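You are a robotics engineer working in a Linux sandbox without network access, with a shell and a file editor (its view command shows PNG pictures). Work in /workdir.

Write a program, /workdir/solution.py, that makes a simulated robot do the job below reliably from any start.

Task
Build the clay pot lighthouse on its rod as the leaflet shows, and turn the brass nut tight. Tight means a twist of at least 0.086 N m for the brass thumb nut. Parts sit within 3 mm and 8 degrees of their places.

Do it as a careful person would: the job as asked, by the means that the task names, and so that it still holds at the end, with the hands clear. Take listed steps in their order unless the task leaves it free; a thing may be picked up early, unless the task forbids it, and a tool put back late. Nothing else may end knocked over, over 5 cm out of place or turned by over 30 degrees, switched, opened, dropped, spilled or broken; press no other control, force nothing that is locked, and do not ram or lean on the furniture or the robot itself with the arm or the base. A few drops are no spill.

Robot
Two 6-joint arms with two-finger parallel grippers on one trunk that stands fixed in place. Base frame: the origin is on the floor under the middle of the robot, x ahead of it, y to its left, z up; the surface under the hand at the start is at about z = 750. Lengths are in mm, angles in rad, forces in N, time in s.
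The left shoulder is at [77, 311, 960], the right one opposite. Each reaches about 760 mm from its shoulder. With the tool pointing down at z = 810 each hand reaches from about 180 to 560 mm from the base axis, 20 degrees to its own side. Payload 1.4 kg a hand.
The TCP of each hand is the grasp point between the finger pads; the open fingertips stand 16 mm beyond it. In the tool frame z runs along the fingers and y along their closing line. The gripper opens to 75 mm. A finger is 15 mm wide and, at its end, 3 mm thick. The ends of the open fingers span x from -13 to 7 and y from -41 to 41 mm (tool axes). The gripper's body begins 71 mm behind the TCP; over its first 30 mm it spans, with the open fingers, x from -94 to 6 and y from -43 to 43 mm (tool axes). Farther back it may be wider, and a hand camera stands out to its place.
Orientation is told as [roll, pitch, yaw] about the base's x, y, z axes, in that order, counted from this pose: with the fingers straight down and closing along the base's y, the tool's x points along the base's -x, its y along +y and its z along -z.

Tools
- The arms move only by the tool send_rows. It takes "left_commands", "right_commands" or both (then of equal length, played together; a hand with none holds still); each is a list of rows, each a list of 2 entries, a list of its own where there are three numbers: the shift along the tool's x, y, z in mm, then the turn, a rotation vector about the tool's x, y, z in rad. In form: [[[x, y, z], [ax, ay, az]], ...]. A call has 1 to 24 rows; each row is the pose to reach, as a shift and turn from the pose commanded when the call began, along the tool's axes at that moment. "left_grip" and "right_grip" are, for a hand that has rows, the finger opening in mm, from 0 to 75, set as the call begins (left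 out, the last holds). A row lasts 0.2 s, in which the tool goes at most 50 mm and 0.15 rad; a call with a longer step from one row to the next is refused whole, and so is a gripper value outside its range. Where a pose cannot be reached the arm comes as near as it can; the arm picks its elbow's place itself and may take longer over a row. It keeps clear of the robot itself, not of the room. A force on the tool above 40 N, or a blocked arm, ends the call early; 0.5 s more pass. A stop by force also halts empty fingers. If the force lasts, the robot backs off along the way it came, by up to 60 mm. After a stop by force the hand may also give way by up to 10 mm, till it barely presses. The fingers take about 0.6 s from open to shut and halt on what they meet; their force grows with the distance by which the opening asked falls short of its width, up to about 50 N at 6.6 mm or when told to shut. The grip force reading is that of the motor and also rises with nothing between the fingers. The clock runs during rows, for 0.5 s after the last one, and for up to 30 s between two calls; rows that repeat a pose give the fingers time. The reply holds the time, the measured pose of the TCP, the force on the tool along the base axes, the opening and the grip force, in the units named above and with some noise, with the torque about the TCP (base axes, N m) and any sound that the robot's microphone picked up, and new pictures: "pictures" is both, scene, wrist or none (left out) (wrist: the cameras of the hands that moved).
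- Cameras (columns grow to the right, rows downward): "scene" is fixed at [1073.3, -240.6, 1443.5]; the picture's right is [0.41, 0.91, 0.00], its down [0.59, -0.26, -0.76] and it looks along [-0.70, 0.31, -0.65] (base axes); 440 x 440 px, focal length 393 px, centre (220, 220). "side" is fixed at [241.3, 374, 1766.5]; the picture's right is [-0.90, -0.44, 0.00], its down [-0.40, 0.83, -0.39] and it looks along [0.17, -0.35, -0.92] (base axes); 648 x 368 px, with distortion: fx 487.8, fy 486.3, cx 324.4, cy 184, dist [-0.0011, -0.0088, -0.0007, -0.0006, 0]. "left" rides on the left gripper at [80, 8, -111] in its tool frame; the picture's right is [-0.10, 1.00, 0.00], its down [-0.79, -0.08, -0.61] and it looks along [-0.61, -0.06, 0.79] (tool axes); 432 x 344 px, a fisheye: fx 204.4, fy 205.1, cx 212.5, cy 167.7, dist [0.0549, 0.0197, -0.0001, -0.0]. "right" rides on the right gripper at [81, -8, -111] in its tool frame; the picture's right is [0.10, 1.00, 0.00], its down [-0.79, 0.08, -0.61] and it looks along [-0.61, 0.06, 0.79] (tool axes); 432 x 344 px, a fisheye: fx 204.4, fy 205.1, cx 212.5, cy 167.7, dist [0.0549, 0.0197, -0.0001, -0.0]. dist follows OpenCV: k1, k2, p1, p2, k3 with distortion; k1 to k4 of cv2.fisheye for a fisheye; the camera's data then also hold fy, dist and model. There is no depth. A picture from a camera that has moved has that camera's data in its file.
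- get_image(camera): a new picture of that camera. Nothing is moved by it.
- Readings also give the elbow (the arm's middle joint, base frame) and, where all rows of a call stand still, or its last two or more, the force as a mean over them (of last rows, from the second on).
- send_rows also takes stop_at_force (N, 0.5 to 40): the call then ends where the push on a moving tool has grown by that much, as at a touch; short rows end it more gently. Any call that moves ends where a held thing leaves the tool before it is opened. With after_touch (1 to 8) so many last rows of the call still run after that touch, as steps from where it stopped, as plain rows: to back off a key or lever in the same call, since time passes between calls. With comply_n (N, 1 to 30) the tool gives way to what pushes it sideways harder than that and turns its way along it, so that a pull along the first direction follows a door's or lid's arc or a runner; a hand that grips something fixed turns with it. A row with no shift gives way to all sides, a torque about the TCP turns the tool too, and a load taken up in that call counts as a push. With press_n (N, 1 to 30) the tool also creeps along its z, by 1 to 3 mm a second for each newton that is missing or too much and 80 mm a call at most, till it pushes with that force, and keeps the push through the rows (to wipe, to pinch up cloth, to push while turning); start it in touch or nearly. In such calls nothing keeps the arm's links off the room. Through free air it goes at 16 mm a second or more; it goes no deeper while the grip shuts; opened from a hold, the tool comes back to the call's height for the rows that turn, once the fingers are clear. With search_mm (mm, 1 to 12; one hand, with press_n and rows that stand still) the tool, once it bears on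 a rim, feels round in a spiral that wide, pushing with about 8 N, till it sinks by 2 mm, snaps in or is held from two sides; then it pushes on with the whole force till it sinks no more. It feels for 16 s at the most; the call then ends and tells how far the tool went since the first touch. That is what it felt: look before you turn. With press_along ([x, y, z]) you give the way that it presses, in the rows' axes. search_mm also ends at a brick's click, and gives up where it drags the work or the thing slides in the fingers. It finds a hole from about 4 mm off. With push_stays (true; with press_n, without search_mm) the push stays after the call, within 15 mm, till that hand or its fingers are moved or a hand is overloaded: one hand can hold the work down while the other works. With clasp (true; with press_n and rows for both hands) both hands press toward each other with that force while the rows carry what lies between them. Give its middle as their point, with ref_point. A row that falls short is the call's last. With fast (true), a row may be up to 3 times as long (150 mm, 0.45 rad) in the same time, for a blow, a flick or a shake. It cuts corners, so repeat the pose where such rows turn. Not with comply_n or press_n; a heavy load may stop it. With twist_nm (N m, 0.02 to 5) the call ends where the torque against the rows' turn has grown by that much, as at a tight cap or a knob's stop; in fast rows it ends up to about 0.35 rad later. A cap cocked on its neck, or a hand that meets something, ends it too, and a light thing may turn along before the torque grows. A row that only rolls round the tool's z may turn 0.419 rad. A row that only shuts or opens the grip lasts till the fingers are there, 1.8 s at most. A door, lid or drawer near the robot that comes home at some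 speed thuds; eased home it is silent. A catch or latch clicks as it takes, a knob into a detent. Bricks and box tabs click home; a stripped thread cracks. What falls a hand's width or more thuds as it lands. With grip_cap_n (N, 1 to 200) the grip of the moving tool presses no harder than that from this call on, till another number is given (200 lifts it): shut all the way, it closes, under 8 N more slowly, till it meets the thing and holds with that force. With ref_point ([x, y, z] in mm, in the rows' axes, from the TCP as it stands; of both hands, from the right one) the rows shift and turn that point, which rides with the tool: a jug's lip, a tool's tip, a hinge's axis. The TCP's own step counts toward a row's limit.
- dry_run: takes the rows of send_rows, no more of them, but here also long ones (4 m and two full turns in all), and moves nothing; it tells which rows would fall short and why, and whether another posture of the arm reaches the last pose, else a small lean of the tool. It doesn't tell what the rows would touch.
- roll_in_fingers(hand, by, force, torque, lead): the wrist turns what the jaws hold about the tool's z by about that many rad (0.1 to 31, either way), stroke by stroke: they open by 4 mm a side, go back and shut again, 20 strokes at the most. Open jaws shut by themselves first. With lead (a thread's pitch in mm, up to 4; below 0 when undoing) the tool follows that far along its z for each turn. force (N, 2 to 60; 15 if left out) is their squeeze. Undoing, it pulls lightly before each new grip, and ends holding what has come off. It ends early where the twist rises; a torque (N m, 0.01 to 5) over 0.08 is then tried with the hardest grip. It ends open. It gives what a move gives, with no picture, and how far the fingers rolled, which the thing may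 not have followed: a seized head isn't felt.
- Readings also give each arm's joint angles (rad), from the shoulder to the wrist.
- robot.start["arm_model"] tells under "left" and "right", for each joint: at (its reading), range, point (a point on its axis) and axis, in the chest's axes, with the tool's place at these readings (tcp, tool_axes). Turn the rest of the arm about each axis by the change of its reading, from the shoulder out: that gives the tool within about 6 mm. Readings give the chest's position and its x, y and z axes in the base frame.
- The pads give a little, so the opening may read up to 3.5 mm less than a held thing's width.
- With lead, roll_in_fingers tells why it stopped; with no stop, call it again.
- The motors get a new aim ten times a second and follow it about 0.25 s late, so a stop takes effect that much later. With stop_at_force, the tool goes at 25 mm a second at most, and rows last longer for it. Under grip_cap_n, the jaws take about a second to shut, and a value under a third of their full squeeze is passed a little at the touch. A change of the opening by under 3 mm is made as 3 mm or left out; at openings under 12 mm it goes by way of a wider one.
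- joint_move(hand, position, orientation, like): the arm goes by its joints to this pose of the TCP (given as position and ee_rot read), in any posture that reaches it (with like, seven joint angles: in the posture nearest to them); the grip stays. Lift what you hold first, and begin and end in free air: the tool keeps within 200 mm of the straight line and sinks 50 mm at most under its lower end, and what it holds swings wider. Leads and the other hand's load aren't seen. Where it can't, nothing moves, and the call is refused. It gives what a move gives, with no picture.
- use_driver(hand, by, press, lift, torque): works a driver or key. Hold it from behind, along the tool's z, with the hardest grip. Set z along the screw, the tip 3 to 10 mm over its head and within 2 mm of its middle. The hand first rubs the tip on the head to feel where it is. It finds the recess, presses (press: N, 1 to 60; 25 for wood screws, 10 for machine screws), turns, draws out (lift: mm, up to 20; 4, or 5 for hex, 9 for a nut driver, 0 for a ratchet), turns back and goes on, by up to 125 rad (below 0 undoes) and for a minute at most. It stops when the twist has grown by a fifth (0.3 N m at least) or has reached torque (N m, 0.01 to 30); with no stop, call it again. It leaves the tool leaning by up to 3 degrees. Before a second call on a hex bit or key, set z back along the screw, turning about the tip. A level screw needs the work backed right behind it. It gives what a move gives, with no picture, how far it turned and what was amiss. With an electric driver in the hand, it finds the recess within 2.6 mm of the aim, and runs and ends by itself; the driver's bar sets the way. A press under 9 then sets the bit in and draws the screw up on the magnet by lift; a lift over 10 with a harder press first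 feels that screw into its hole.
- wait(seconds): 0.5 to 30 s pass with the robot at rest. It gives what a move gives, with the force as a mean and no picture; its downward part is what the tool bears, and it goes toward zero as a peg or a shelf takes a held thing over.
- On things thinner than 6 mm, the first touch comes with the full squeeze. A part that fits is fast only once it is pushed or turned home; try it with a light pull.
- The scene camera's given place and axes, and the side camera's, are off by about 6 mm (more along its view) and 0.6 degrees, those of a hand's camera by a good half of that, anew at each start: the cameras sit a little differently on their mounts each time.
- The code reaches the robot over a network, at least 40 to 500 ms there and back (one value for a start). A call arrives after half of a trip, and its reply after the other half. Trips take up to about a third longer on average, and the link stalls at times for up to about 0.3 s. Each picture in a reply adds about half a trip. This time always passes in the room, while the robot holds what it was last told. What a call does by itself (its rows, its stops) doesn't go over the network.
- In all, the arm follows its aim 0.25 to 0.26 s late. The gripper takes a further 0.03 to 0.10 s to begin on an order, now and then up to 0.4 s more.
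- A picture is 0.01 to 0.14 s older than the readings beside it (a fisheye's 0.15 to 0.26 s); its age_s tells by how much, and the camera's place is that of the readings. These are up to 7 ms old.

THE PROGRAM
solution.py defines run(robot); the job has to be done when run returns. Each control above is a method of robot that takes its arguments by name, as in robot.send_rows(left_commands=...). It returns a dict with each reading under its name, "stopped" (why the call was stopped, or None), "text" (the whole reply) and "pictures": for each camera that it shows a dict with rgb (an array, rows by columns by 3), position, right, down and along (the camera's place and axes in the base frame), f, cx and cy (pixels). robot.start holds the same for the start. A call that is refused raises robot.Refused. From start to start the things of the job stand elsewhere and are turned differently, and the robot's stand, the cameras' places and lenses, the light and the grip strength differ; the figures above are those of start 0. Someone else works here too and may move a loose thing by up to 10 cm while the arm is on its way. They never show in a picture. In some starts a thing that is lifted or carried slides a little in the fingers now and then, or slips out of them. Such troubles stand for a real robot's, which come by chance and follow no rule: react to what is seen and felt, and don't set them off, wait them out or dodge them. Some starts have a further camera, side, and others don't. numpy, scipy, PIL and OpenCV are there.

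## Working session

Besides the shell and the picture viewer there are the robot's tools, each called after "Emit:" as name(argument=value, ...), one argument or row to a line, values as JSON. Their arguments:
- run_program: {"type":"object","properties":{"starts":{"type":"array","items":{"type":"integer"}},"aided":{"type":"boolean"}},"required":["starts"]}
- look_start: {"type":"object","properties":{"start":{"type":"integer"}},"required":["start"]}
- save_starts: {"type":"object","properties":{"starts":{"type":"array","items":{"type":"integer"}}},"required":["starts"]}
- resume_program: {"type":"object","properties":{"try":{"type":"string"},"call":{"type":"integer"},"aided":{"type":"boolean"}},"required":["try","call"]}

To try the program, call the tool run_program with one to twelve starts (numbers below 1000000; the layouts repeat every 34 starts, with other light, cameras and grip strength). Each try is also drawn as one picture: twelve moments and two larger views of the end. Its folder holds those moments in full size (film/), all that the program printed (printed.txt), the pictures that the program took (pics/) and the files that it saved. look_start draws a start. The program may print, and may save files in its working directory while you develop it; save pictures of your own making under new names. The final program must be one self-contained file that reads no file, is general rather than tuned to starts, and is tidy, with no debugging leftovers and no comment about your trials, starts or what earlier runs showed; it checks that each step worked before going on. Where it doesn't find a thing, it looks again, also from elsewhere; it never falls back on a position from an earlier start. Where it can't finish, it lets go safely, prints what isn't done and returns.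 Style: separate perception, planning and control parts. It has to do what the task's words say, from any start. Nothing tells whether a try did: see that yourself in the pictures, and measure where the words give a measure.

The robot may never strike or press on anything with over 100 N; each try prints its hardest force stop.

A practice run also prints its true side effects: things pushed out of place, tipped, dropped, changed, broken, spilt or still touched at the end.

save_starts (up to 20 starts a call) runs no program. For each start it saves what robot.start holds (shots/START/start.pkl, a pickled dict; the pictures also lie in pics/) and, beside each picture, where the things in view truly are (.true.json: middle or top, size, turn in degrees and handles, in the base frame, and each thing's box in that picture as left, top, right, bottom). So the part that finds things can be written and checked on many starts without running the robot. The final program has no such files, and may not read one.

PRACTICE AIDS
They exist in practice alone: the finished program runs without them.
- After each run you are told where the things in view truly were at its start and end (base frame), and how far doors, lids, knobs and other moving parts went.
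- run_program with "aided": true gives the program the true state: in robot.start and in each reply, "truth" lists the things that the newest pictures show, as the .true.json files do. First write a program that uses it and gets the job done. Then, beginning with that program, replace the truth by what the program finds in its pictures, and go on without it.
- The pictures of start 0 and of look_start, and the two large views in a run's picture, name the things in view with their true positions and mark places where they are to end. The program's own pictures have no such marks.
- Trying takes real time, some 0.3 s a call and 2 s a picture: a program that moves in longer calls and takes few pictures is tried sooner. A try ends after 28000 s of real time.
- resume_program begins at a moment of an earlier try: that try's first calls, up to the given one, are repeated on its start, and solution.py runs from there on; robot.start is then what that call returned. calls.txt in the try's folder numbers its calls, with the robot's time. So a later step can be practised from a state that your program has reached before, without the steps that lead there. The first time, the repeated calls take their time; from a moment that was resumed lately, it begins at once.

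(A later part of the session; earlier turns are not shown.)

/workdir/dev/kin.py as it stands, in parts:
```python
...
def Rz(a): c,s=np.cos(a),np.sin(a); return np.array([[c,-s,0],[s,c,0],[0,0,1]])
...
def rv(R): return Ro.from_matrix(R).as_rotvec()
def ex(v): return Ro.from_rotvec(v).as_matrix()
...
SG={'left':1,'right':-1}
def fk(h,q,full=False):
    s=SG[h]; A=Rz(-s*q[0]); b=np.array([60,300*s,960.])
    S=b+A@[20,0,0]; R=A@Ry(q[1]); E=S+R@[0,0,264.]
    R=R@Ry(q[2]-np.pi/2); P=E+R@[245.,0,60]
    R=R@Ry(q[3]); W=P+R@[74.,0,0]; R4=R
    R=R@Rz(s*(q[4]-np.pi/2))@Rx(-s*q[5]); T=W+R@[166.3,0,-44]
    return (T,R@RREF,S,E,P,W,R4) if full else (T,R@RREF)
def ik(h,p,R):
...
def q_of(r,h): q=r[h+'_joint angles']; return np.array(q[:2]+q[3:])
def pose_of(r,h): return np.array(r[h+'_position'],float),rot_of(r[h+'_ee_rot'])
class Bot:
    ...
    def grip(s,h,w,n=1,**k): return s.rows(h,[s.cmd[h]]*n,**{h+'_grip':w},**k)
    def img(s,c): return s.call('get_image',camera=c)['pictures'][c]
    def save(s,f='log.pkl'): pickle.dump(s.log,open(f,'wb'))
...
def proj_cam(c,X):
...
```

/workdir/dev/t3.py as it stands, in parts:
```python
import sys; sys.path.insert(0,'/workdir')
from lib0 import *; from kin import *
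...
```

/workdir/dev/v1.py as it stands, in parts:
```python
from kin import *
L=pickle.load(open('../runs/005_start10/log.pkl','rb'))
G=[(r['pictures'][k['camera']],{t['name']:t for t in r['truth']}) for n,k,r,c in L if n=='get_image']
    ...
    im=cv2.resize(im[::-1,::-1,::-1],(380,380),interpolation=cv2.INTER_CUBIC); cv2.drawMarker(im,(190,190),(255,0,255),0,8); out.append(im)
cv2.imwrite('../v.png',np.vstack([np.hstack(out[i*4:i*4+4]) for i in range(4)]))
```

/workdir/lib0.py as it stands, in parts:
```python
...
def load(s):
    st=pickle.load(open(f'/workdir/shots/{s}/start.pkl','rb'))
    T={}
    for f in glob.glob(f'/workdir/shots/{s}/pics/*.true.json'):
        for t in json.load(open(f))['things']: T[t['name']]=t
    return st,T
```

Emit:
run_program(
  starts=[10],
  aided=true,
)

```text
start 10: the program ran to its end; ended at 167 s after 166 calls; force stops 0; side effects: none; picture: runs/006_start10/film.png
truly, at the start (base frame, mm): lighthouse base middle [493.0, -25.0, 866.0], turned -172.0 degrees; large pot middle [517.0, 330.0, 789.0], turned 49.0 degrees; long spacer middle [453.0, -160.0, 779.0], turned 93.0 degrees; medium pot middle [528.0, -318.0, 784.0], turned 60.0 degrees; short spacer middle [392.0, -86.0, 775.0], turned 116.0 degrees; small pot middle [350.0, 302.0, 779.0], turned -148.0 degrees; railed gallery middle [437.0, -327.0, 767.0], turned 16.0 degrees; lantern middle [438.0, 307.0, 772.0], turned 4.0 degrees; lantern roof middle [304.0, 69.0, 768.0], turned -68.0 degrees; brass thumb nut middle [371.0, -304.0, 768.0], turned -25.0 degrees; statice sprig middle [591.0, 449.0, 793.0], turned 180.0 degrees; bunny tail middle [604.0, 473.0, 799.0], turned 180.0 degrees; green project board middle [451.0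, 24.0, 754.0], turned -87.0 degrees; cotton boll middle [598.0, 487.0, 791.0], turned 180.0 degrees; straw flower middle [620.0, 454.0, 799.0], turned 180.0 degrees; dried flower pot middle [612.0, 462.0, 770.0], turned 180.0 degrees
truly, at the end (base frame, mm): lighthouse base middle [493.0, -25.0, 866.0], turned -172.0 degrees; large pot middle [517.0, 330.0, 789.0], turned 49.0 degrees; long spacer middle [453.0, -160.0, 779.0], turned 93.0 degrees; medium pot middle [528.0, -318.0, 784.0], turned 60.0 degrees; short spacer middle [392.0, -86.0, 775.0], turned 116.0 degrees; small pot middle [350.0, 302.0, 779.0], turned -148.0 degrees; railed gallery middle [437.0, -327.0, 767.0], turned 16.0 degrees; lantern middle [438.0, 307.0, 772.0], turned 4.0 degrees; lantern roof middle [304.0, 69.0, 768.0], turned -68.0 degrees; brass thumb nut middle [371.0, -304.0, 768.0], turned -25.0 degrees; statice sprig middle [591.0, 449.0, 793.0], turned 180.0 degrees; small cotton boll middle [587.0, 459.0, 788.0], turned 180.0 degrees; bunny tail middle [604.0, 473.0, 799.0], turned 180.0 degrees; seed head middle [606.0, 446.0, 794.0], turned 180.0 degrees
0.02, 0.02]
1 0 [-2.3  1.4  6.6 -5.   0.6  1.2] [0.1, 0.1, -0.5] [-0.03, -0.03, 0.0]
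2 -0.04 [-0.8  2.6  2.6 -0.8  1.3  0.8] [-0.1, -0.1, -0.7] [-0.03, -0.01, 0.0]
2 0 [-2.4  1.   0.9  0.9 -1.4 -0.7] [0.5, 0.3, 0.0] [-0.05, -0.02, 0.02]
2 0.04 [-2.1  0.7 -3.2  5.  -2.5 -2. ] [0.5, -0.5, 0.2] [-0.02, -0.01, 0.01]
2 0.035 [-1.9  0.7  0.2  2.  -1.9 -1.3] [0.0, 0.1, 0.3] [-0.01, -0.05, 0.05]
2 0.03 [-1.4 -0.3  3.2  1.7 -1.5  0.5] [0.4, 0.0, 0.0] [0.04, 0.0, -0.03]
2 0.02 [-3.3  0.3 -2.2  5.2 -2.4 -2. ] [-0.3, -0.4, -0.1] [0.02, 0.02, -0.04]
2 0.01 [-0.9  0.1  0.5  2.4 -0.5 -0.5] [0.1, 0.0, 0.4] [0.02, 0.01, 0.01]
2 0 [-1.3  0.5 -4.2  6.1 -0.7 -1.6] [1.0, 0.6, 0.8] [-0.02, -0.02, 0.02]
3 -0.04 [-2.7  0.9 -4.8  7.3 -1.9 -0.8] [1.6, -0.7, 1.1] [0.03, 0.02, -0.02]
3 0 [ 0.4  0.5  0.9 -3.3 -0.5  0.6] [-0.2, 1.5, 0.0] [0.0, 0.01, 0.03]
3 0.04 [-0.6  0.3 -0.3 -2.6 -0.5  0. ] [-1.1, 0.5, 0.1] [0.01, 0.02, -0.01]
3 0.035 [-1.9 -0.2  0.2  0.7 -1.6 -1. ] [-0.6, -0.6, -0.9] [0.01, -0.03, 0.01]
3 0.03 [-3.4  1.   1.4 -1.9 -1.7 -1.9] [-0.3, -0.2, 0.2] [-0.02, 0.0, -0.06]
3 0.02 [-2.9  1.6  0.   7.  -2.5 -2.2] [0.0, 1.3, -0.5] [-0.02, 0.02, 0.01]
3 0.01 [-3.1  1.  -0.6  5.2 -1.8 -0.9] [-0.3, -0.2, 0.2] [0.01, 0.0, 0.0]
3 0 [ 1.3  0.4 -3.7  2.8  1.7 -0.6] [2.0, -0.6, -0.4] [0.02, 0.08, -0.02]
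4 -0.04 [-0.3 -1.1  2.  -2.8  2.3 -0.3] [0.5, 0.4, -0.8] [0.06, 0.0, -0.02]
4 0 [-1.7  1.3  3.6 -3.5 -6.8  0.1] [0.4, -0.5, -0.1] [-0.01, -0.01, 0.0]
4 0.04 [-1.4  0.9  0.3  0.7 -2.1  0.1] [-0.5, 0.1, -0.2] [-0.02, 0.0, -0.01]
4 0.035 [-0.9 -0.9  2.7 -1.2  0.5  0.8] [0.2, -1.2, 0.0] [-0.02, 0.0, -0.03]
4 0.03 [-1.  -0.6  0.8  0.2  3.2  0.7] [1.5, -1.2, 0.6] [-0.01, 0.03, 0.04]
4 0.02 [-0.5  0.9 -0.4  0.1  6.1  1.2] [-0.2, -0.5, 0.4] [0.03, -0.02, -0.03]
4 0.01 [-0.5 -0.2  0.5 -0.8  7.3  1.4] [-0.1, -0.6, -0.9] [0.02, 0.01, -0.03]
4 0 [-0.8  0.  -0.8 -0.1  2.6 -0.6] [0.5, 0.2, 0.3] [-0.03, -0.01, -0.01]
5 -0.04 [-0.3  0.6 -1.5  0.7  3.   6.8] [0.2, 0.6, -0.3] [0.02, 0.01, 0.01]
5 0 [-2.2 -0.1 -1.   0.1  3.1  0.9] [-0.2, 0.2, 0.1] [0.01, 0.06, -0.01]
5 0.04 [-1.6  1.2 -0.1  0.4  1.3 -5. ] [0.4, -0.6, 1.0] [0.03, -0.03, 0.0]
5 0.035 [-1.6  1.1 -0.4  0.8  1.3 -0. ] [0.4, -0.3, -0.7] [0.04, 0.01, 0.0]
5 0.03 [0.  0.8 0.5 0.1 2.1 4.7] [0.9, 0.1, 0.5] [0.0, -0.02, -0.01]
5 0.02 [-1.6  0.8  1.  -0.9  0.6 -0. ] [0.1, -0.1, -0.4] [0.03, 0.02, 0.05]
5 0.01 [-0.6  1.7 -0.8  0.8  1.2  5.2] [-0.5, 0.6, -0.1] [-0.02, 0.01, 0.0]
5 0 [-3.1  1.7 -0.4  1.  -0.3  8.1] [-1.4, 1.6, -0.4] [-0.01, -0.01, 0.01]
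```

```bash
cd /workdir/dev; cat > vis.py <<'E'
from kin import *
from scipy.optimize import least_squares
def pot(s): return [(35.5*s,0),(35.5*s,13*s),(31.5*s,13.01*s),(21.5*s,60*s)]
PROF={'large pot':pot(1),'medium pot':pot(5/6),'small pot':pot(2/3),'long spacer':[(9.5,0),(9.5,41)],'short spacer':[(9.5,0),(9.5,31.5)],
 'railed gallery':[(26,0),(26,16)],'lantern':[(13,0),(13,26)],'lantern roof':[(21,0),(21,6),(6,18)],'brass thumb nut':[(11.5,0),(11.5,12),(8,16),(1,18)],
 'lighthouse base':[(60,0),(60,14)],'rod':[(2.5,14),(2.5,213)]}
class Cam:
    def __init__(s,c):
        s.c=c; s.p=np.array(c['position'],float); M=np.array([c['right'],c['down'],c['along']]).T; U,_,V=np.linalg.svd(M); s.R=U@V
        s.im=cv2.GaussianBlur(c['rgb'].astype(np.float32),(0,0),0.6)
    def proj(s,P,pose=None):
        p,R=pose or (s.p,s.R); return proj_cam(s.c,(P-p)@R)
    def sample(s,uv,im=None):
        sh=uv.shape[:-1]; u=uv.reshape(sh[0],-1,2).astype(np.float32)
        im=s.im if im is None else im
        return cv2.remap(im,u,None,cv2.INTER_CUBIC,borderMode=cv2.BORDER_REPLICATE).reshape(sh+(-1,))
def contour(prof,C,step=2.0,hole=0):
    """points, tangents, ids in the solid's own frame; C is the eye in that frame"""
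    prof=np.array(prof,float); P=[];T=[];I=[]
    rings=list(prof)+([(hole,prof[-1,1])] if hole else [])
    for k,(r,z) in enumerate(rings):
        a=np.linspace(0,2*np.pi,int(max(8,2*np.pi*r/step)),endpoint=False)
        P.append(np.c_[r*np.cos(a),r*np.sin(a),np.full(len(a),z)]);T.append(np.c_[-np.sin(a),np.cos(a),0*a]);I.append(np.full(len(a),k))
    a0=np.arctan2(C[1],C[0]);d=np.hypot(C[0],C[1])
    for k,((r0,z0),(r1,z1)) in enumerate(zip(prof,prof[1:])):
        if z1-z0<0.5: continue
        c=(r0+(r1-r0)/(z1-z0)*(C[2]-z0))/d
        if abs(c)>=1: continue
        n=int(max(1,np.hypot(r1-r0,z1-z0)/step)); t=(np.arange(n)+.5)/n
        for sg in(-1,1):
            a=a0+sg*np.arccos(c); r=r0+(r1-r0)*t; v=np.array([(r1-r0)*np.cos(a),(r1-r0)*np.sin(a),z1-z0])
            P.append(np.c_[r*np.cos(a),r*np.sin(a),z0+(z1-z0)*t]);T.append(np.tile(v/np.linalg.norm(v),(n,1)));I.append(np.full(n,100+k))
    P,T,I=map(np.concatenate,(P,T,I))
    v=~hidden(prof,P,C); return P[v],T[v],I[v]
def hidden(prof,P,C):
    prof=np.asarray(prof); d=C-P; d/=np.linalg.norm(d,axis=1)[:,None]
    L=np.hypot(2*prof[:,0].max(),prof[-1,1]-prof[0,1]); X=P[:,None]+d[:,None]*(L*np.linspace(.05,1,24)**2)[:,None]
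    return (np.hypot(X[...,0],X[...,1])<np.interp(X[...,2],prof[:,1],prof[:,0],left=-1,right=-1)-0.02).any(1)
def normals(cam,P,T,pose=None):
    uv=cam.proj(P,pose); t=cam.proj(P+0.2*T,pose)-uv; t/=np.linalg.norm(t,axis=1)[:,None]+1e-9
    return uv,np.c_[-t[:,1],t[:,0]]
def edges(cam,uv,n,W,sig=None):
    s=np.arange(-W-1,W+1.01,0.5); t=np.c_[n[:,1],-n[:,0]]
    X=uv[:,None]+n[:,None]*s[:,None]
    v=(cam.sample(X)*2+cam.sample(X+t[:,None])+cam.sample(X-t[:,None]))/4
    g=np.linalg.norm(v[:,2:]-v[:,:-2],axis=2); s=s[1:-1]
    pk=(g[:,1:-1]>=g[:,:-2])&(g[:,1:-1]>g[:,2:])
    sc=np.where(pk,np.minimum(g[:,1:-1],25)*np.exp(-.5*(s[1:-1]/(sig or W*.7))**2),0); k=sc.argmax(1)+1; i=np.arange(len(uv))
    a,b,c=g[i,k-1],g[i,k],g[i,k+1]; off=s[k]+0.25*(a-c)/np.minimum(a-2*b+c,-1e-6)
    w=np.where(sc.max(1)>0,np.clip((b-2.5)/8,0,1),0)
    return uv+n*np.clip(off,-W,W)[:,None],w
def inview(cam,uv):
    h,w=cam.im.shape[:2]; v=(uv[:,0]>4)&(uv[:,0]<w-5)&(uv[:,1]>4)&(uv[:,1]<h-5)
    if cam.c.get('model')=='fisheye':
        v&=np.hypot(uv[:,0]-w/2,uv[:,1]-h/2)<235
        m=MASK[cam.name]; v&=~m[np.clip(uv[:,1].astype(int),0,h-1),np.clip(uv[:,0].astype(int),0,w-1)]
    return v
MASK={}
def make_masks():
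    import sys; sys.path.insert(0,'/workdir'); from lib0 import load
    S=[load(s)[0] for s in range(40)]
    for h in SG:
        A=np.array([s['pictures'][h]['rgb'].max(2) for s in S]); np.save(f'/workdir/dev/mask_{h}.npy',cv2.dilate((np.percentile(A,40,axis=0)<62).astype(np.uint8),np.ones((13,13)))>0)
import os
if not os.path.exists('/workdir/dev/mask_left.npy'): make_masks()
for h in SG: MASK[h]=np.load(f'/workdir/dev/mask_{h}.npy')
def coarse(cam,uv,n,W,st=1):
    gx=cv2.Sobel(cam.im,-1,1,0)/8;gy=cv2.Sobel(cam.im,-1,0,1)/8
    J=np.dstack([(gx*gx).sum(2),(gx*gy).sum(2),(gy*gy).sum(2)]); J=cv2.GaussianBlur(J,(0,0),st*.9)
    d=np.stack(np.meshgrid(*[np.arange(-W,W+1,st)]*2),-1).reshape(-1,2)
    j=cv2.remap(J,(uv[:,None]+d[None]).astype(np.float32),None,cv2.INTER_NEAREST)
    a,b=n[:,:1],n[:,1:]; gn=j[...,0]*a*a+2*j[...,1]*a*b+j[...,2]*b*b; tot=j[...,0]+j[...,2]
    sc=(np.maximum(2*gn-tot,0)/(tot+15)).mean(0); k=sc.argmax(); return d[k],sc[k]
E
cat > cal1.py <<'E'
from vis import *
import sys
def world(T,C,prof=PROF,board=None):
    Ps=[];Ts=[];Ns=[]
    sol=[(n,np.array([*T['lighthouse base' if n=='rod' else n]['centre'][:2],759.])) for n in prof if n in T or n=='rod']
    for n,o in sol:
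        if n=='rod': continue
        P,t,I=contour(prof[n],C-o,np.linalg.norm(C-o)/120); Ps.append(P+o);Ts.append(t);Ns+=[n]*len(P)
    x,y,a=board; R=Rz(a)
    for (u0,v0),(u1,v1) in [((-350,-170),(350,-170)),((350,-170),(350,170)),((350,170),(-350,170)),((-350,170),(-350,-170))]:
        t=np.linspace(.02,.98,int(np.hypot(u1-u0,v1-v0)/8)); P=np.c_[u0+(u1-u0)*t,v0+(v1-v0)*t,0*t]@R.T+[x,y,759]
        Ps.append(P);Ts.append(np.tile(R@np.array([u1-u0,v1-v0,0])/np.hypot(u1-u0,v1-v0),(len(t),1)));Ns+=['board']*len(P)
    P,t,N=np.concatenate(Ps),np.concatenate(Ts),np.array(Ns)
    v=np.ones(len(P),bool)
    for n,o in sol: v&=~hidden(prof[n],P-o,C-o)|(N==n)
    return P[v],t[v],N[v]
def locate(cam,T,board,pose=None):
    p,R=pose or (cam.p,cam.R)
    P,t,N=world(T,p,board=board)
    uv,n=normals(cam,P,t,(p,R)); v=inview(cam,uv)
    if pose is None:
        best=None
        for rz in np.radians([-6,-4,-2,0,2,4,6]):
            R1=R@Rz(rz); uv,n=normals(cam,P[v],t[v],(p,R1)); d,sc=coarse(cam,uv,n,20,2)
            if best is None or sc>best[0]: best=(sc,R1@ex(np.array([d[1],-d[0],0])/215.))
        R=best[1]
    for W in (7,5,4,3,2,2):
        P,t,N=world(T,p,board=board); uv,n=normals(cam,P,t,(p,R)); v=inview(cam,uv); P,uv,n,N=P[v],uv[v],n[v],N[v]
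        tg,w=edges(cam,uv,n,W)
        f=lambda x:np.r_[w*((cam.proj(P,(p+x[:3],R@ex(x[3:])))-tg)*n).sum(1),(p+x[:3]-cam.p)/30]
        r=least_squares(f,np.zeros(6),loss='cauchy',f_scale=W/5,x_scale=[1,1,1,.003,.003,.003]); p,R=p+r.x[:3],R@ex(r.x[3:])
    cov=np.linalg.inv(r.jac.T@r.jac)*0.3**2
    inl=(np.abs(r.fun[:-3])<0.6)&(w>0.5)
    return (p,R),inl.mean(),inl.sum(),cov,cam.proj(P,(p,R))
if __name__=='__main__':
    L=pickle.load(open(sys.argv[1]+'/log.pkl','rb')); T={t['name']:t for t in L[0][2]['truth']}
    b=T['green project board']; board=(*b['centre'][:2],np.radians(b['yaw']))
    out=[];ims=[];last=None;hist=[]
    for n,k,r,c in L:
        if n!='get_image':
            last=r; hist.append(r); continue
        h=k['camera']; cam=Cam(r['pictures'][h]); cam.name=h
        pose,fr,ni,cov,uv=locate(cam,T,board)
        out.append(dict(h=h,pose=pose,read=(cam.p,cam.R),q=q_of(last,h),qprev=q_of(hist[-2],h),tool=pose_of(last,h),fr=fr,ni=ni,cov=cov))
        print(len(out)-1,h,'%.2f'%fr,ni,np.round(pose[0]-cam.p,1),np.round(np.degrees(rv(pose[1]@cam.R.T)),2),'sd',np.round(np.sqrt(np.diag(cov))[:3],1),np.round(q_of(last,h),2))
        im=cv2.resize(cam.c['rgb'][...,::-1],None,fx=2,fy=2,interpolation=cv2.INTER_CUBIC)
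        for u in uv: im[int(round(u[1]*2+.5)),int(round(u[0]*2+.5))]=(255,0,255)
        ims.append(im)
    pickle.dump(out,open(sys.argv[1]+'/cal.pkl','wb'))
    cv2.imwrite('../v.png',np.vstack([np.hstack([ims[0],ims[5]]),np.hstack([ims[-1],ims[-5]])]))
E
time python3 cal1.py ../runs/006_start10
```

```text
0 left 0.58 415 [-2.6  4.   3. ] [-1.47  2.91  2.69] sd [0.3 0.1 0.2] [-0.01  0.31  1.77  1.05  1.46 -1.5 ]
1 left 0.63 344 [ 0.5 -0.2  7.5] [-0.42  2.54  1.84] sd [0.4 0.4 0.2] [0.19 0.61 1.06 1.28 1.63 0.29]
2 left 0.61 445 [-2.2 -0.9  5.2] [-0.73  2.49  1.99] sd [0.2 0.2 0.2] [ 0.08  0.19  1.83  1.06  1.52 -0.72]
3 left 0.68 442 [-3.   3.5  5.3] [-0.25  3.18  1.71] sd [0.5 0.3 0.4] [ 0.28  0.24  1.4   1.14  1.42 -0.38]
4 left 0.66 518 [-2.   1.6  4.9] [0.88 2.35 2.04] sd [0.3 0.3 0.3] [ 0.51  0.18  1.44  1.36  1.56 -0.02]
5 left 0.61 490 [-4.7  1.8  3. ] [-0.3   2.62  1.94] sd [0.4 0.2 0.3] [ 0.19  0.03  1.64  1.4   1.44 -1.13]
6 left 0.65 526 [1.6 1.5 7.5] [0.17 2.62 2.01] sd [0.3 0.2 0.2] [0.32 0.62 1.15 1.26 1.58 0.16]
7 left 0.61 421 [-1.9 -1.4  5.9] [-0.15  2.61  2.05] sd [0.3 0.2 0.3] [ 0.2  -0.01  1.99  1.07  1.53 -0.49]
8 left 0.63 398 [-1.2  2.1  2.2] [-0.77  2.71  1.4 ] sd [0.2 0.2 0.2] [ 0.24  0.6   1.3   0.84  1.55 -0.04]
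9 left 0.61 506 [0.2 2.4 7.2] [0.31 2.79 2.03] sd [0.3 0.2 0.2] [ 0.36  0.61  1.18  1.22  1.55 -0.15]
10 left 0.60 514 [-0.   2.1  4.3] [0.52 2.57 2.09] sd [0.2 0.2 0.2] [ 0.47 -0.    2.05  0.85  1.58  0.08]
11 left 0.51 437 [ 4.3 -0.2  9. ] [0.19 2.69 2.03] sd [0.3 0.1 0.1] [ 0.28  0.75  1.21  1.29  1.66 -0.64]
12 left 0.58 368 [ 1.6 -1.9  7.5] [0.05 2.42 1.83] sd [0.4 0.2 0.2] [ 0.17  0.46  1.52  1.26  1.67 -0.9 ]
13 left 0.69 592 [-4.9  2.7 -0.1] [-0.81  3.34  1.59] sd [0.2 0.1 0.1] [ 0.18 -0.2   2.32  0.59  1.18 -0.69]
14 left 0.69 519 [-2.2 -2.7  4.4] [-1.95  1.98  1.74] sd [0.4 0.2 0.4] [-0.08  0.08  1.62  1.36  1.54 -0.45]
15 left 0.63 543 [1.3 0.2 7.7] [-0.46  2.24  2.37] sd [0.2 0.1 0.1] [ 0.22  0.42  1.75  0.98  1.57 -0.11]
16 left 0.56 294 [-1.3  4.3  2.9] [0.28 2.66 2.02] sd [0.4 0.2 0.2] [ 0.29  0.56  1.4   1.18  1.57 -1.42]
17 left 0.61 455 [-2.2 -0.2  5. ] [-1.05  2.57  1.93] sd [0.2 0.1 0.2] [ 0.07  0.24  1.97  0.81  1.49 -0.59]
18 left 0.66 613 [-0.3  2.   5.1] [0.35 2.62 1.97] sd [0.2 0.2 0.2] [ 0.45 -0.04  1.9   1.03  1.64  0.26]
19 left 0.64 458 [-5.1 -3.7  0.5] [-1.81  2.35  1.99] sd [0.3 0.2 0.4] [-0.14 -0.16  2.01  1.15  1.34 -1.02]
20 left 0.53 325 [ 1.6 -4.4  8.2] [1.6  2.26 2.12] sd [0.4 0.2 0.4] [ 0.36  0.28  1.88  1.11  1.64 -0.54]
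21 left 0.65 625 [-1.8  6.   1.5] [0.43 2.9  1.41] sd [0.1 0.2 0.2] [ 0.54 -0.33  2.46  0.45  1.61  0.04]
22 left 0.63 494 [-3.2  3.6  3.9] [-0.01  2.89  1.86] sd [0.2 0.2 0.1] [ 0.35  0.22  1.77  0.82  1.45 -0.33]
23 left 0.62 454 [-3.2  4.1  3.3] [0.13 2.83 1.72] sd [0.2 0.2 0.1] [ 0.39  0.22  1.77  0.82  1.45 -0.33]
24 left 0.64 469 [-3.5  2.8  4.1] [0.15 2.89 1.58] sd [0.2 0.2 0.1] [ 0.37  0.22  1.78  0.82  1.45 -0.33]
25 left 0.65 495 [-3.   3.   4.4] [0.05 2.98 1.57] sd [0.2 0.2 0.1] [ 0.35  0.22  1.78  0.82  1.45 -0.33]
26 left 0.67 513 [-3.2  3.5  4.2] [-0.01  3.06  1.65] sd [0.2 0.2 0.1] [ 0.35  0.22  1.78  0.82  1.46 -0.33]
27 left 0.65 475 [-2.6  3.1  4.8] [0.06 2.89 1.67] sd [0.2 0.2 0.1] [ 0.35  0.26  1.78  0.81  1.45 -0.33]
28 left 0.63 466 [-2.8  3.1  4.2] [0.03 2.92 1.64] sd [0.2 0.2 0.1] [ 0.35  0.24  1.78  0.82  1.45 -0.33]
29 left 0.66 504 [-3.1  2.9  4.1] [0.03 2.94 1.64] sd [0.2 0.2 0.1] [ 0.35  0.22  1.78  0.81  1.45 -0.33]
30 left 0.67 513 [-2.8  3.4  3.9] [0.02 2.99 1.75] sd [0.2 0.2 0.1] [ 0.35  0.22  1.78  0.82  1.45 -0.33]
31 left 0.66 480 [-2.7  3.2  4.6] [0.06 2.93 1.76] sd [0.2 0.2 0.1] [ 0.35  0.22  1.81  0.82  1.45 -0.33]
32 left 0.67 491 [-2.7  3.4  4.5] [0.03 2.94 1.68] sd [0.2 0.2 0.1] [ 0.35  0.22  1.79  0.82  1.45 -0.33]
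33 left 0.66 505 [-3.2  3.7  3.9] [-0.06  2.99  1.75] sd [0.2 0.2 0.1] [ 0.35  0.22  1.77  0.82  1.45 -0.33]
34 left 0.65 504 [-3.2  4.   4.3] [-0.01  2.91  1.77] sd [0.2 0.2 0.1] [ 0.35  0.22  1.78  0.81  1.45 -0.33]
35 left 0.66 481 [-2.6  3.4  4.7] [0.02 2.92 1.74] sd [0.2 0.2 0.1] [ 0.35  0.22  1.78  0.85  1.45 -0.33]
36 left 0.65 475 [-2.6  3.5  4.7] [0.05 2.99 1.7 ] sd [0.2 0.2 0.1] [ 0.35  0.22  1.78  0.84  1.45 -0.33]
37 left 0.68 518 [-4.   4.1  5.3] [0.12 3.43 1.74] sd [0.2 0.2 0.1] [ 0.35  0.22  1.77  0.82  1.45 -0.33]
38 left 0.64 499 [-3.   3.6  4.2] [-0.04  2.95  1.71] sd [0.2 0.2 0.1] [ 0.35  0.22  1.78  0.81  1.45 -0.33]
39 left 0.64 497 [-3.2  2.8  4.1] [-0.08  2.89  1.65] sd [0.2 0.2 0.1] [ 0.35  0.22  1.78  0.82  1.49 -0.33]
40 left 0.63 495 [-3.   3.8  4.2] [0.01 2.88 1.77] sd [0.2 0.2 0.1] [ 0.35  0.22  1.78  0.82  1.48 -0.33]
41 left 0.64 494 [-2.9  3.8  4.2] [0.07 2.9  1.73] sd [0.2 0.2 0.1] [ 0.35  0.22  1.78  0.82  1.46 -0.33]
42 left 0.64 497 [-3.   3.4  4. ] [0.04 2.93 1.64] sd [0.2 0.2 0.1] [ 0.35  0.22  1.78  0.82  1.46 -0.33]
43 left 0.66 527 [-3.   3.   4.1] [0.07 2.91 1.66] sd [0.2 0.2 0.1] [ 0.35  0.22  1.78  0.82  1.46 -0.3 ]
44 left 0.67 534 [-3.1  3.2  4.5] [0.07 2.91 1.67] sd [0.2 0.2 0.1] [ 0.35  0.22  1.78  0.82  1.45 -0.31]
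45 left 0.65 508 [-3.3  3.   4.3] [0.08 2.91 1.76] sd [0.2 0.2 0.1] [ 0.35  0.22  1.78  0.82  1.45 -0.32]
46 right 0.55 495 [-7.   0.6 -0.9] [-1.37 -3.84  4.66] sd [0.3 0.2 0.2] [ 0.37  0.23  1.94  1.    1.57 -0.  ]
47 right 0.56 337 [-9.7  1.9 -1.1] [-1.55 -3.8   4.92] sd [0.3 0.2 0.3] [ 0.1   0.58  1.44  1.31  1.59 -0.1 ]
48 right 0.54 365 [-0.6  3.   3.4] [-0.71 -2.84  4.99] sd [0.6 0.4 0.5] [ 0.42  0.33  1.69  1.3   1.62 -0.29]
49 right 0.51 408 [ 3.4 -0.6 10.5] [-3.58 -4.16  3.74] sd [0.2 0.1 0.2] [-0.01  0.37  1.81  0.83  1.05 -1.32]
50 right 0.53 317 [-9.5  5.9  1.2] [-4.52 -2.76  2.12] sd [0.2 0.3 0.2] [0.11 0.15 2.05 0.39 1.75 0.28]
51 right 0.57 392 [0.3 3.8 8.6] [-2.32 -2.32  4.94] sd [0.5 0.2 0.4] [ 0.05  0.59  1.26  1.36  1.66 -0.83]
52 right 0.55 442 [-5.7 -0.2  2.3] [-2.82 -3.81  3.6 ] sd [0.3 0.3 0.4] [ 0.19  0.02  1.83  1.06  1.5  -0.3 ]
53 right 0.53 456 [-7.1  1.  -2.7] [ 0.14 -3.83  5.27] sd [0.3 0.2 0.2] [0.54 0.48 1.59 1.32 1.52 0.16]
54 right 0.54 471 [-8.7  0.7 -1.1] [-1.83 -4.37  4.12] sd [0.3 0.3 0.3] [0.42 0.06 1.83 1.04 1.57 0.  ]
55 right 0.53 317 [ 0.6  4.8 13.6] [-3.03 -2.57  4.63] sd [0.6 0.4 0.5] [ 0.15  0.12  1.94  1.08  1.57 -0.89]
56 right 0.53 429 [-4.1  1.9  1.7] [-0.78 -3.26  4.92] sd [0.5 0.3 0.4] [ 0.33  0.36  1.62  1.37  1.63 -0.26]
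57 right 0.53 439 [-7.1  0.3  1.5] [-2.79 -4.33  3.55] sd [0.3 0.3 0.3] [ 0.28 -0.13  2.06  0.9   1.49 -0.23]
58 right 0.57 439 [9.  0.9 9.9] [-3.28 -4.05  4.89] sd [0.2 0.1 0.2] [-0.16  0.53  1.34  1.42  1.   -1.85]
59 right 0.55 454 [-5.2  0.7 -1.1] [-0.98 -3.61  4.91] sd [0.4 0.2 0.3] [ 0.29  0.36  1.61  1.35  1.59 -0.16]
60 right 0.56 363 [ 0.9  7.7 12.1] [-2.84 -2.41  4.73] sd [0.5 0.4 0.3] [ 0.22  0.34  1.6   1.22  1.57 -1.  ]
61 right 0.57 445 [-3.6  0.4  6. ] [-3.99 -4.29  3.08] sd [0.2 0.1 0.2] [ 0.1   0.31  1.75  0.6   1.24 -0.56]
62 right 0.56 456 [-10.8   2.8  -1.1] [-2.64 -4.07  3.76] sd [0.4 0.2 0.2] [0.28 0.44 1.19 1.29 1.59 0.1 ]
63 right 0.62 418 [-5.3  2.1  5.7] [-2.5  -4.12  3.97] sd [0.3 0.3 0.3] [ 0.22  0.46  1.38  1.16  1.46 -0.68]
64 right 0.57 458 [-11.3   1.9  -2.6] [-2.25 -4.06  4.11] sd [0.3 0.2 0.2] [0.27 0.17 1.69 1.18 1.59 0.25]
65 right 0.51 429 [-6.3  1.8  1.1] [-1.1  -3.7   4.75] sd [0.4 0.2 0.4] [ 0.38  0.31  1.84  1.14  1.6  -0.14]
66 right 0.54 369 [-0.7 10.4 12.3] [-2.12 -3.17  4.73] sd [0.4 0.3 0.3] [ 0.28  0.52  1.3   1.33  1.63 -1.34]
67 right 0.60 300 [ 1.5  0.8 14.2] [-3.14 -1.74  4.54] sd [0.5 0.2 0.7] [ 0.01  0.1   2.05  0.96  1.54 -0.74]
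real	0m19.306s
user	0m17.672s
sys	0m1.776s
```

View /workdir/v.png

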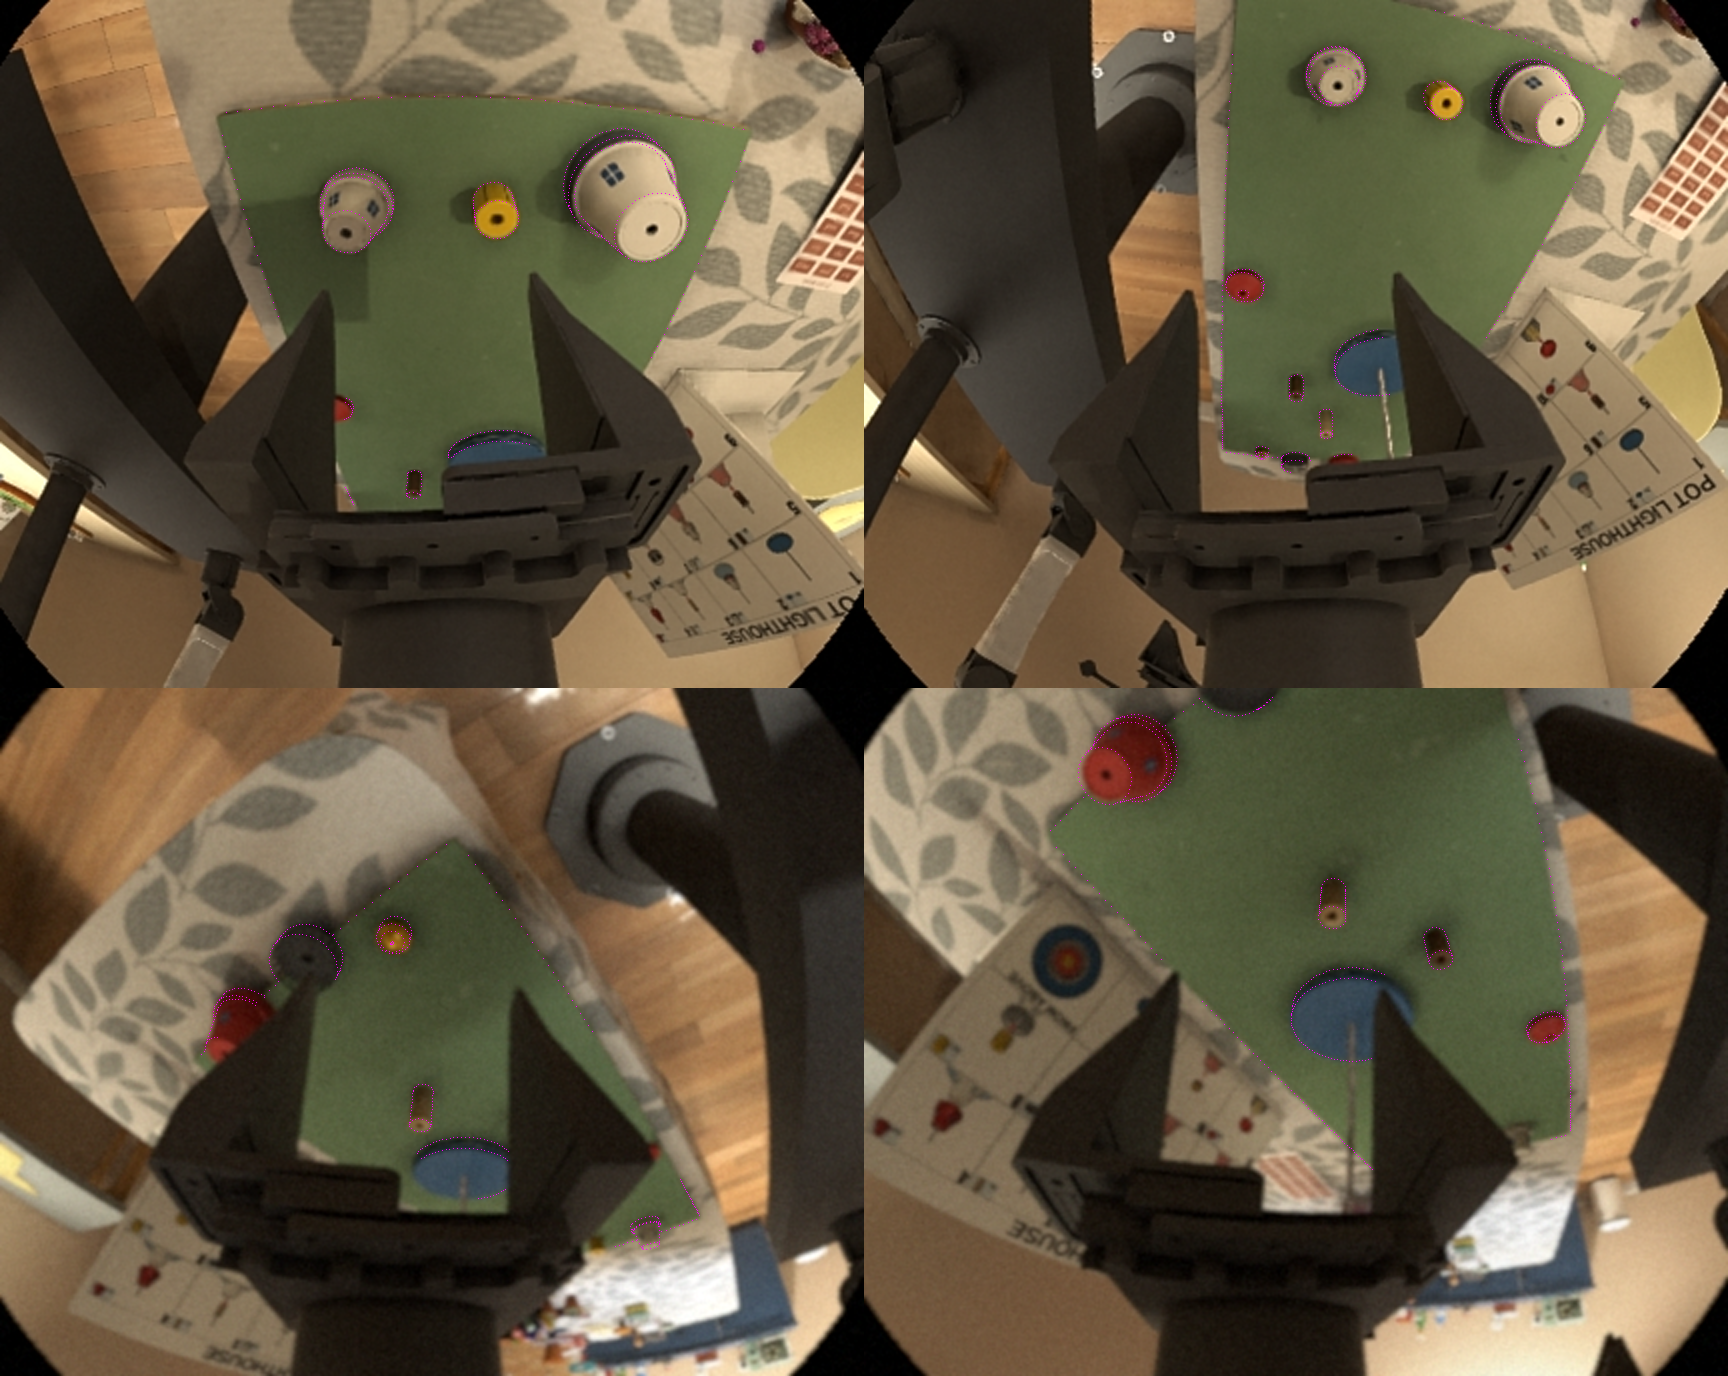

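```bash
cd /workdir/dev; cat > ba.py <<'E'
from vis import *
from cal1 import locate
import sys, scipy.sparse as sp, scipy.sparse.linalg as spl
def shapes(x):
    S={}
    for n,k in (('large pot',0),('medium pot',6),('small pot',12)):
        R,h,rb,rt,H,h2=x[k:k+6]; S[n]=[(R,0),(R,h),(rb,h+abs(h2)+.01),(rt,H)]
    S['long spacer']=[(x[18],0),(x[18],x[19])];S['short spacer']=[(x[20],0),(x[20],x[21])]
    S['railed gallery']=[(x[22],0),(x[22],x[23])];S['lantern']=[(x[24],0),(x[24],x[25])]
    S['lantern roof']=[(x[26],0),(x[26],x[27]),(x[28],x[29])]
    S['brass thumb nut']=[(x[30],0),(x[30],x[31]),(x[32],x[33]),(2,x[34])]
    S['lighthouse base']=[(x[35],0),(x[35],x[36])]
    return {k:np.array(v) for k,v in S.items()}
x=np.r_[[35.5,13,31.5,21.5,60,0],np.array([35.5,13,31.5,21.5,60,0])*5/6,np.array([35.5,13,31.5,21.5,60,0])*2/3,9.5,41,9.5,31.5,26,16,13,26,21,6,6,18,11.5,12,8,16,18,60,14]
ns=len(x); names=list(shapes(x))
cams=[]
for run in('../runs/005_start10','../runs/006_start10'):
    L=pickle.load(open(run+'/log.pkl','rb')); T={t['name']:t for t in L[0][2]['truth']}
    b=T['green project board']; board=(*b['centre'][:2],np.radians(b['yaw']))
    for n,k,r,c in L:
        if n!='get_image': last=r; continue
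        h=k['camera']; cam=Cam(r['pictures'][h]); cam.name=h; cam.q=q_of(last,h); cam.tool=pose_of(last,h)
        cam.pose,cam.fr,ni,cov,uv=locate(cam,T,board); 
        if cam.fr>0.35: cams.append(cam)
        else: print('drop',run,cam.fr)
x=np.r_[x,np.ravel([T[n]['centre'][:2] for n in names]),board[0],board[1],board[2]*300,350,170]; x0=x.copy()
def pts(x,D):
    S=shapes(x); out=np.zeros((len(D),3))
    for i,n in enumerate(names):
        m=D[:,0]==i; pr=S[n]; u=D[m,1]; r=np.interp(u,np.arange(len(pr)),pr[:,0]); z=np.interp(u,np.arange(len(pr)),pr[:,1]); a=D[m,2]
        r=np.where(u>50,3.8,r)
        out[m]=np.c_[r*np.cos(a)+x[ns+2*i],r*np.sin(a)+x[ns+2*i+1],z+759]
    m=D[:,0]==-1; out[m]=np.c_[D[m,1]*x[-2],D[m,2]*x[-1],0*D[m,1]]@Rz(x[-3]/300).T+[x[-5],x[-4],759]
    return out
for it,W in enumerate((3,3,2,2,1.5,1.5)):
    S=shapes(x); rows=[];res=[];Jc=[];Js=[]
    for cam in cams:
        C=cam.pose[0]; D=[];Tn=[]
        for i,n in enumerate(names):
            o=np.r_[x[ns+2*i:ns+2*i+2],759]; P,t,I=contour(S[n],C-o,np.linalg.norm(C-o)/150)
            u=np.where(I>=100,np.interp(P[:,2],S[n][:,1],np.arange(len(S[n]))),I)
            if 'nut' in n: keep=(I>=100)|(I<2)|(np.hypot(*(C-o)[:2])>C[2]-759); P,t,u=P[keep],t[keep],u[keep]
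            D.append(np.c_[np.full(len(P),i),u,np.arctan2(P[:,1],P[:,0])]);Tn.append(t)
        for sg in(-1,1):
            u=np.linspace(-.98,.98,80); D.append(np.c_[-np.ones(80),u,sg+0*u]);Tn.append(np.tile(Rz(x[-3]/300)[:,0],(80,1)))
            u=np.linspace(-.98,.98,40); D.append(np.c_[-np.ones(40),sg+0*u,u]);Tn.append(np.tile(Rz(x[-3]/300)[:,1],(40,1)))
        D,Tn=np.concatenate(D),np.concatenate(Tn); P=pts(x,D); uv,n=normals(cam,P,Tn,cam.pose); v=inview(cam,uv)
        for i,nm in enumerate(names):
            o=np.r_[x[ns+2*i:ns+2*i+2],759]; v&=~hidden(S[nm],P-o,C-o)|(D[:,0]==i)
        D,P,uv,n=D[v],P[v],uv[v],n[v]; tg,w=edges(cam,uv,n,W); r=((uv-tg)*n).sum(1); w=w/np.sqrt(1+(r/(W/5))**2)
        p,R=cam.pose; E=np.eye(6)*1e-3
        Jc.append(np.array([((cam.proj(P,(p+e[:3],R@ex(e[3:]/300)))-uv)*n).sum(1)*w*1e3 for e in E]).T)
        Js.append(np.array([((cam.proj(pts(x+e,D),cam.pose)-uv)*n).sum(1)*w*1e3 for e in np.eye(len(x))*1e-3]).T); res.append(r*w)
        cam.inl=np.mean((np.abs(r)<.6)&(w>.3)); cam.info=Jc[-1].T@Jc[-1]
    J=sp.hstack([sp.block_diag(Jc),sp.csr_matrix(np.vstack(Js))]).tocsr(); r=np.concatenate(res); nc=6*len(cams)
    pw=np.r_[np.full(ns,.3),np.full(len(x)-ns,10.)]; pw[-3]=.1; pw[-2:]=.3
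    H=(J.T@J).toarray()+np.diag(np.r_[np.full(nc,1e-3),pw]); g=J.T@r; g[nc:]+=pw*(x-x0); d=-np.linalg.solve(H,g)
    x+=d[nc:]
    for i,cam in enumerate(cams): cam.pose=(cam.pose[0]+d[6*i:6*i+3],cam.pose[1]@ex(d[6*i+3:6*i+6]/300))
    print(it,np.mean([c.inl for c in cams]),np.abs(d[nc:]).max())
for k,v in shapes(x).items(): print(k,np.round(v,2).tolist())
print(np.round((x-x0)[ns:],2))
pickle.dump([dict(h=c.name,pose=c.pose,read=(c.p,c.R),q=c.q,tool=c.tool,info=c.info,inl=c.inl) for c in cams],open('ba10.pkl','wb'))
E
time python3 ba.py
cat > em.py <<'E'
from kin import *
from scipy.optimize import least_squares
O=pickle.load(open('ba10.pkl','rb'))
np.set_printoptions(precision=2,suppress=True,linewidth=200)
def torques(h,q):
    T,R,S,E,P,W,R4=fk(h,q,True); ax=Rz(-SG[h]*q[0])[:,1]; G=W+60*R[:,2]
    M=[((S+E)/2,1.2),(E,.3),((E+P)/2,.6),(P,.4),(W,.4),(G,.7)]
    tq=lambda o,a,ms:sum(np.cross(c-o,[0,0,-9.8e-3*m])@a for c,m in ms)
    return np.array([0,tq(S,ax,M),tq(E,ax,M[2:]),tq(P,ax,M[4:]),tq(W,SG[h]*R4[:,2],M[5:]),0])
for h in SG:
    o=[a for a in O if a['h']==h and a['inl']>.4]
    for a in o:
        a['q']=ik(h,*a['tool']); a['tq']=torques(h,a['q']); p,R=a['tool']; a['m']=(R.T@(a['read'][0]-p),R.T@a['read'][1])
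    m=(np.mean([a['m'][0] for a in o],0),o[0]['m'][1])
    for name,use in [('off',[0,1]),('off+grav',[0,1,2]),('off+scale',[0,1,3]),('off+grav+base',[0,1,2,4]),('off+grav+scale',[0,1,2,3]),('all',[0,1,2,3,4,5])]:
        def res(x,raw=False):
            X=np.zeros((6,6)); X[use]=x.reshape(-1,6); out=[]
            for a in o:
                q=a['q']; p,R=fk(h,q+X[0]/57.3+X[2]/57.3*a['tq']+X[3]/57.3*(q-[0,.3,1.6,1,1.57,0])+X[5]/57.3*(q-[0,.3,1.6,1,1.57,0])**2)
                b=np.array([60,300*SG[h],960]); B=ex(X[4,3:]/57.3); p=B@(p-b)+b+X[4,:3]; R=B@R
                pc=p+R@(a['m'][0]+X[1,:3]); Rc=R@a['m'][1]@ex(X[1,3:]/57.3)
                e=np.r_[pc-a['pose'][0],rv(a['pose'][1].T@Rc)*300]
                if raw: out.append(np.r_[e[:3],e[3:]*57.3/300,(pc+Rc[:,2]*200)-(a['pose'][0]+a['pose'][1][:,2]*200)])
                else: out.append(np.linalg.cholesky(np.linalg.inv(np.linalg.inv(a['info'])*1.0+np.eye(6)*.3**2)).T@e)
            return np.array(out) if raw else np.r_[np.ravel(out),x/3,X[1,3:]/.4,X[1,:3]/3]
        r=least_squares(res,np.zeros(6*len(use)),loss='soft_l1'); e=res(r.x,True)
        print(h,name,len(o),'cost',round(r.cost),'rms',np.sqrt((e**2).mean(0))); print(r.x.reshape(-1,6))
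E
python3 em.py
```

```text
0 0.5854910989065174 1.5185547158890493
1 0.6515537908378202 2.3868636194485604
2 0.7041845826868309 0.9672990271838917
3 0.7478766759929579 0.5689639894055094
4 0.7608382906431836 0.6976434761525332
5 0.7649226203505499 0.39527509661355853
large pot [[33.94, 0.0], [33.94, 17.61], [30.27, 18.14], [19.74, 60.88]]
medium pot [[28.57, 0.0], [28.57, 11.97], [28.1, 12.04], [15.88, 48.81]]
small pot [[23.07, 0.0], [23.07, 10.22], [21.0, 10.35], [13.35, 39.75]]
long spacer [[9.26, 0.0], [9.26, 39.35]]
short spacer [[9.13, 0.0], [9.13, 29.1]]
railed gallery [[25.49, 0.0], [25.49, 14.87]]
lantern [[12.47, 0.0], [12.47, 25.76]]
lantern roof [[20.71, 0.0], [20.71, 6.77], [3.63, 16.82]]
brass thumb nut [[11.32, 0.0], [11.32, 10.14], [7.74, 14.4], [2.0, 17.3]]
lighthouse base [[59.53, 0.0], [59.53, 14.61]]
[-0.63 -0.05 -0.29  0.24  0.37 -0.23  0.36 -0.62  0.24  0.38 -0.59  0.12
 -0.06  0.56 -0.12 -0.12  0.15 -0.25  0.24 -0.08  0.34  0.04  0.33 -0.48
 -0.55]
left off 53 cost 712 rms [1.98 1.97 1.83 0.32 0.26 0.19 2.33 2.45 1.93]
[[-0.57  1.22 -1.21  2.76 -0.76  1.25]
 [-1.24  2.25 -3.54  0.05  0.27 -0.02]]
left off+grav 53 cost 559 rms [1.29 2.16 1.4  0.39 0.26 0.23 1.09 2.71 1.13]
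[[-0.9   2.31 -4.19  2.92 -0.85  1.01]
 [-1.43  0.32 -2.43 -0.13  0.22  0.08]
 [-0.   -0.14  0.56  0.72  1.7   0.  ]]
left off+scale 53 cost 545 rms [1.96 1.37 1.57 0.37 0.23 0.33 1.71 1.21 1.19]
[[-0.32  1.83 -1.82  2.86 -0.74  1.13]
 [ 0.52  0.16 -4.62 -0.16  0.19  0.11]
 [-1.38 -1.72 -0.53 -0.53 -0.36 -0.17]]
left off+grav+base 53 cost 184 rms [0.59 0.87 0.6  0.22 0.16 0.12 0.53 0.62 0.54]
[[-0.18  0.22 -0.32  3.23 -1.21  1.79]
 [-0.81 -0.9  -3.32 -0.15  0.13  0.18]
 [-0.    0.05  0.14  0.68  1.57 -0.  ]
 [12.37  2.05 -5.24  0.04 -1.51  0.18]]
left off+grav+scale 53 cost 511 rms [1.32 1.57 1.41 0.4  0.22 0.31 1.15 1.53 1.05]
[[-0.46  3.96 -5.2   3.08 -0.74  1.07]
 [-0.19  0.01 -2.87 -0.18  0.14  0.09]
 [-0.   -0.34  0.7   0.27 -1.25  0.  ]
 [-1.2   1.27 -0.02 -0.26 -1.16 -0.14]]
left all 53 cost 170 rms [0.54 0.9  0.59 0.21 0.16 0.1  0.51 0.62 0.49]
[[-0.16  2.01 -0.67  3.07 -1.17  1.82]
 [-0.49 -0.84 -3.05 -0.25  0.13  0.16]
 [ 0.   -0.19  0.24  0.76  0.35 -0.  ]
 [-0.07  1.49 -0.14 -0.03 -0.52  0.3 ]
 [12.24  1.93 -3.91  0.04 -1.48  0.16]
 [-0.04 -0.55  0.13 -0.2   0.05  0.23]]
right off 31 cost 412 rms [2.77 1.81 1.93 0.6  0.25 0.2  2.28 1.66 1.96]
[[ 1.22 -1.66  2.39 -3.53  2.48 -3.1 ]
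 [ 4.28  6.25 -4.78 -0.28  0.09 -0.41]]
right off+grav 31 cost 300 rms [2.19 2.01 1.42 0.48 0.27 0.23 1.67 1.72 0.97]
[[ 1.25 -3.66  2.89 -3.15  2.44 -3.1 ]
 [ 3.94  6.02 -1.02 -0.31  0.06 -0.41]
 [ 0.    0.18 -0.09  0.9   2.65  0.  ]]
right off+scale 31 cost 303 rms [2.12 1.7  1.5  0.52 0.27 0.24 1.76 1.35 1.1 ]
[[ 1.2  -2.3   2.6  -3.1   2.49 -2.96]
 [ 3.76  5.67 -1.74 -0.47  0.06 -0.44]
 [ 0.43  0.87 -0.34 -0.66 -1.19  0.23]]
right off+grav+base 31 cost 133 rms [1.48 0.39 1.14 0.5  0.23 0.18 1.12 0.48 0.85]
[[  0.48  -0.5   -0.34  -2.45   2.73  -3.49]
 [  4.63   2.38  -1.99  -0.34   0.22  -0.07]
 [  0.     0.06   0.07   0.59   1.74  -0.  ]
 [-10.74   4.23  -1.92   0.08  -0.55   0.48]]
right off+grav+scale 31 cost 274 rms [2.04 1.63 1.4  0.49 0.29 0.27 1.56 1.16 0.99]
[[ 1.17 -4.12  3.78 -3.17  2.4  -2.96]
 [ 3.66  5.63 -0.59 -0.35  0.03 -0.48]
 [-0.    0.24 -0.29  1.96  1.58  0.  ]
 [ 0.57 -0.29  0.11  0.8  -0.52  0.25]]
right all 31 cost 118 rms [1.4  0.39 1.11 0.49 0.21 0.17 1.04 0.44 0.83]
[[  0.49  -1.9    1.02  -2.08   2.69  -3.46]
 [  4.51   2.34  -2.92  -0.37   0.21  -0.08]
 [  0.     0.27  -0.3    0.62   1.97   0.  ]
 [ -0.35  -1.69  -0.22  -0.41   0.28   0.21]
 [-10.86   4.11  -3.95   0.04  -0.54   0.49]
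 [  0.63   0.35   0.03  -0.46   0.43   0.07]]
real	0m41.178s
user	0m39.327s
sys	0m2.256s
```

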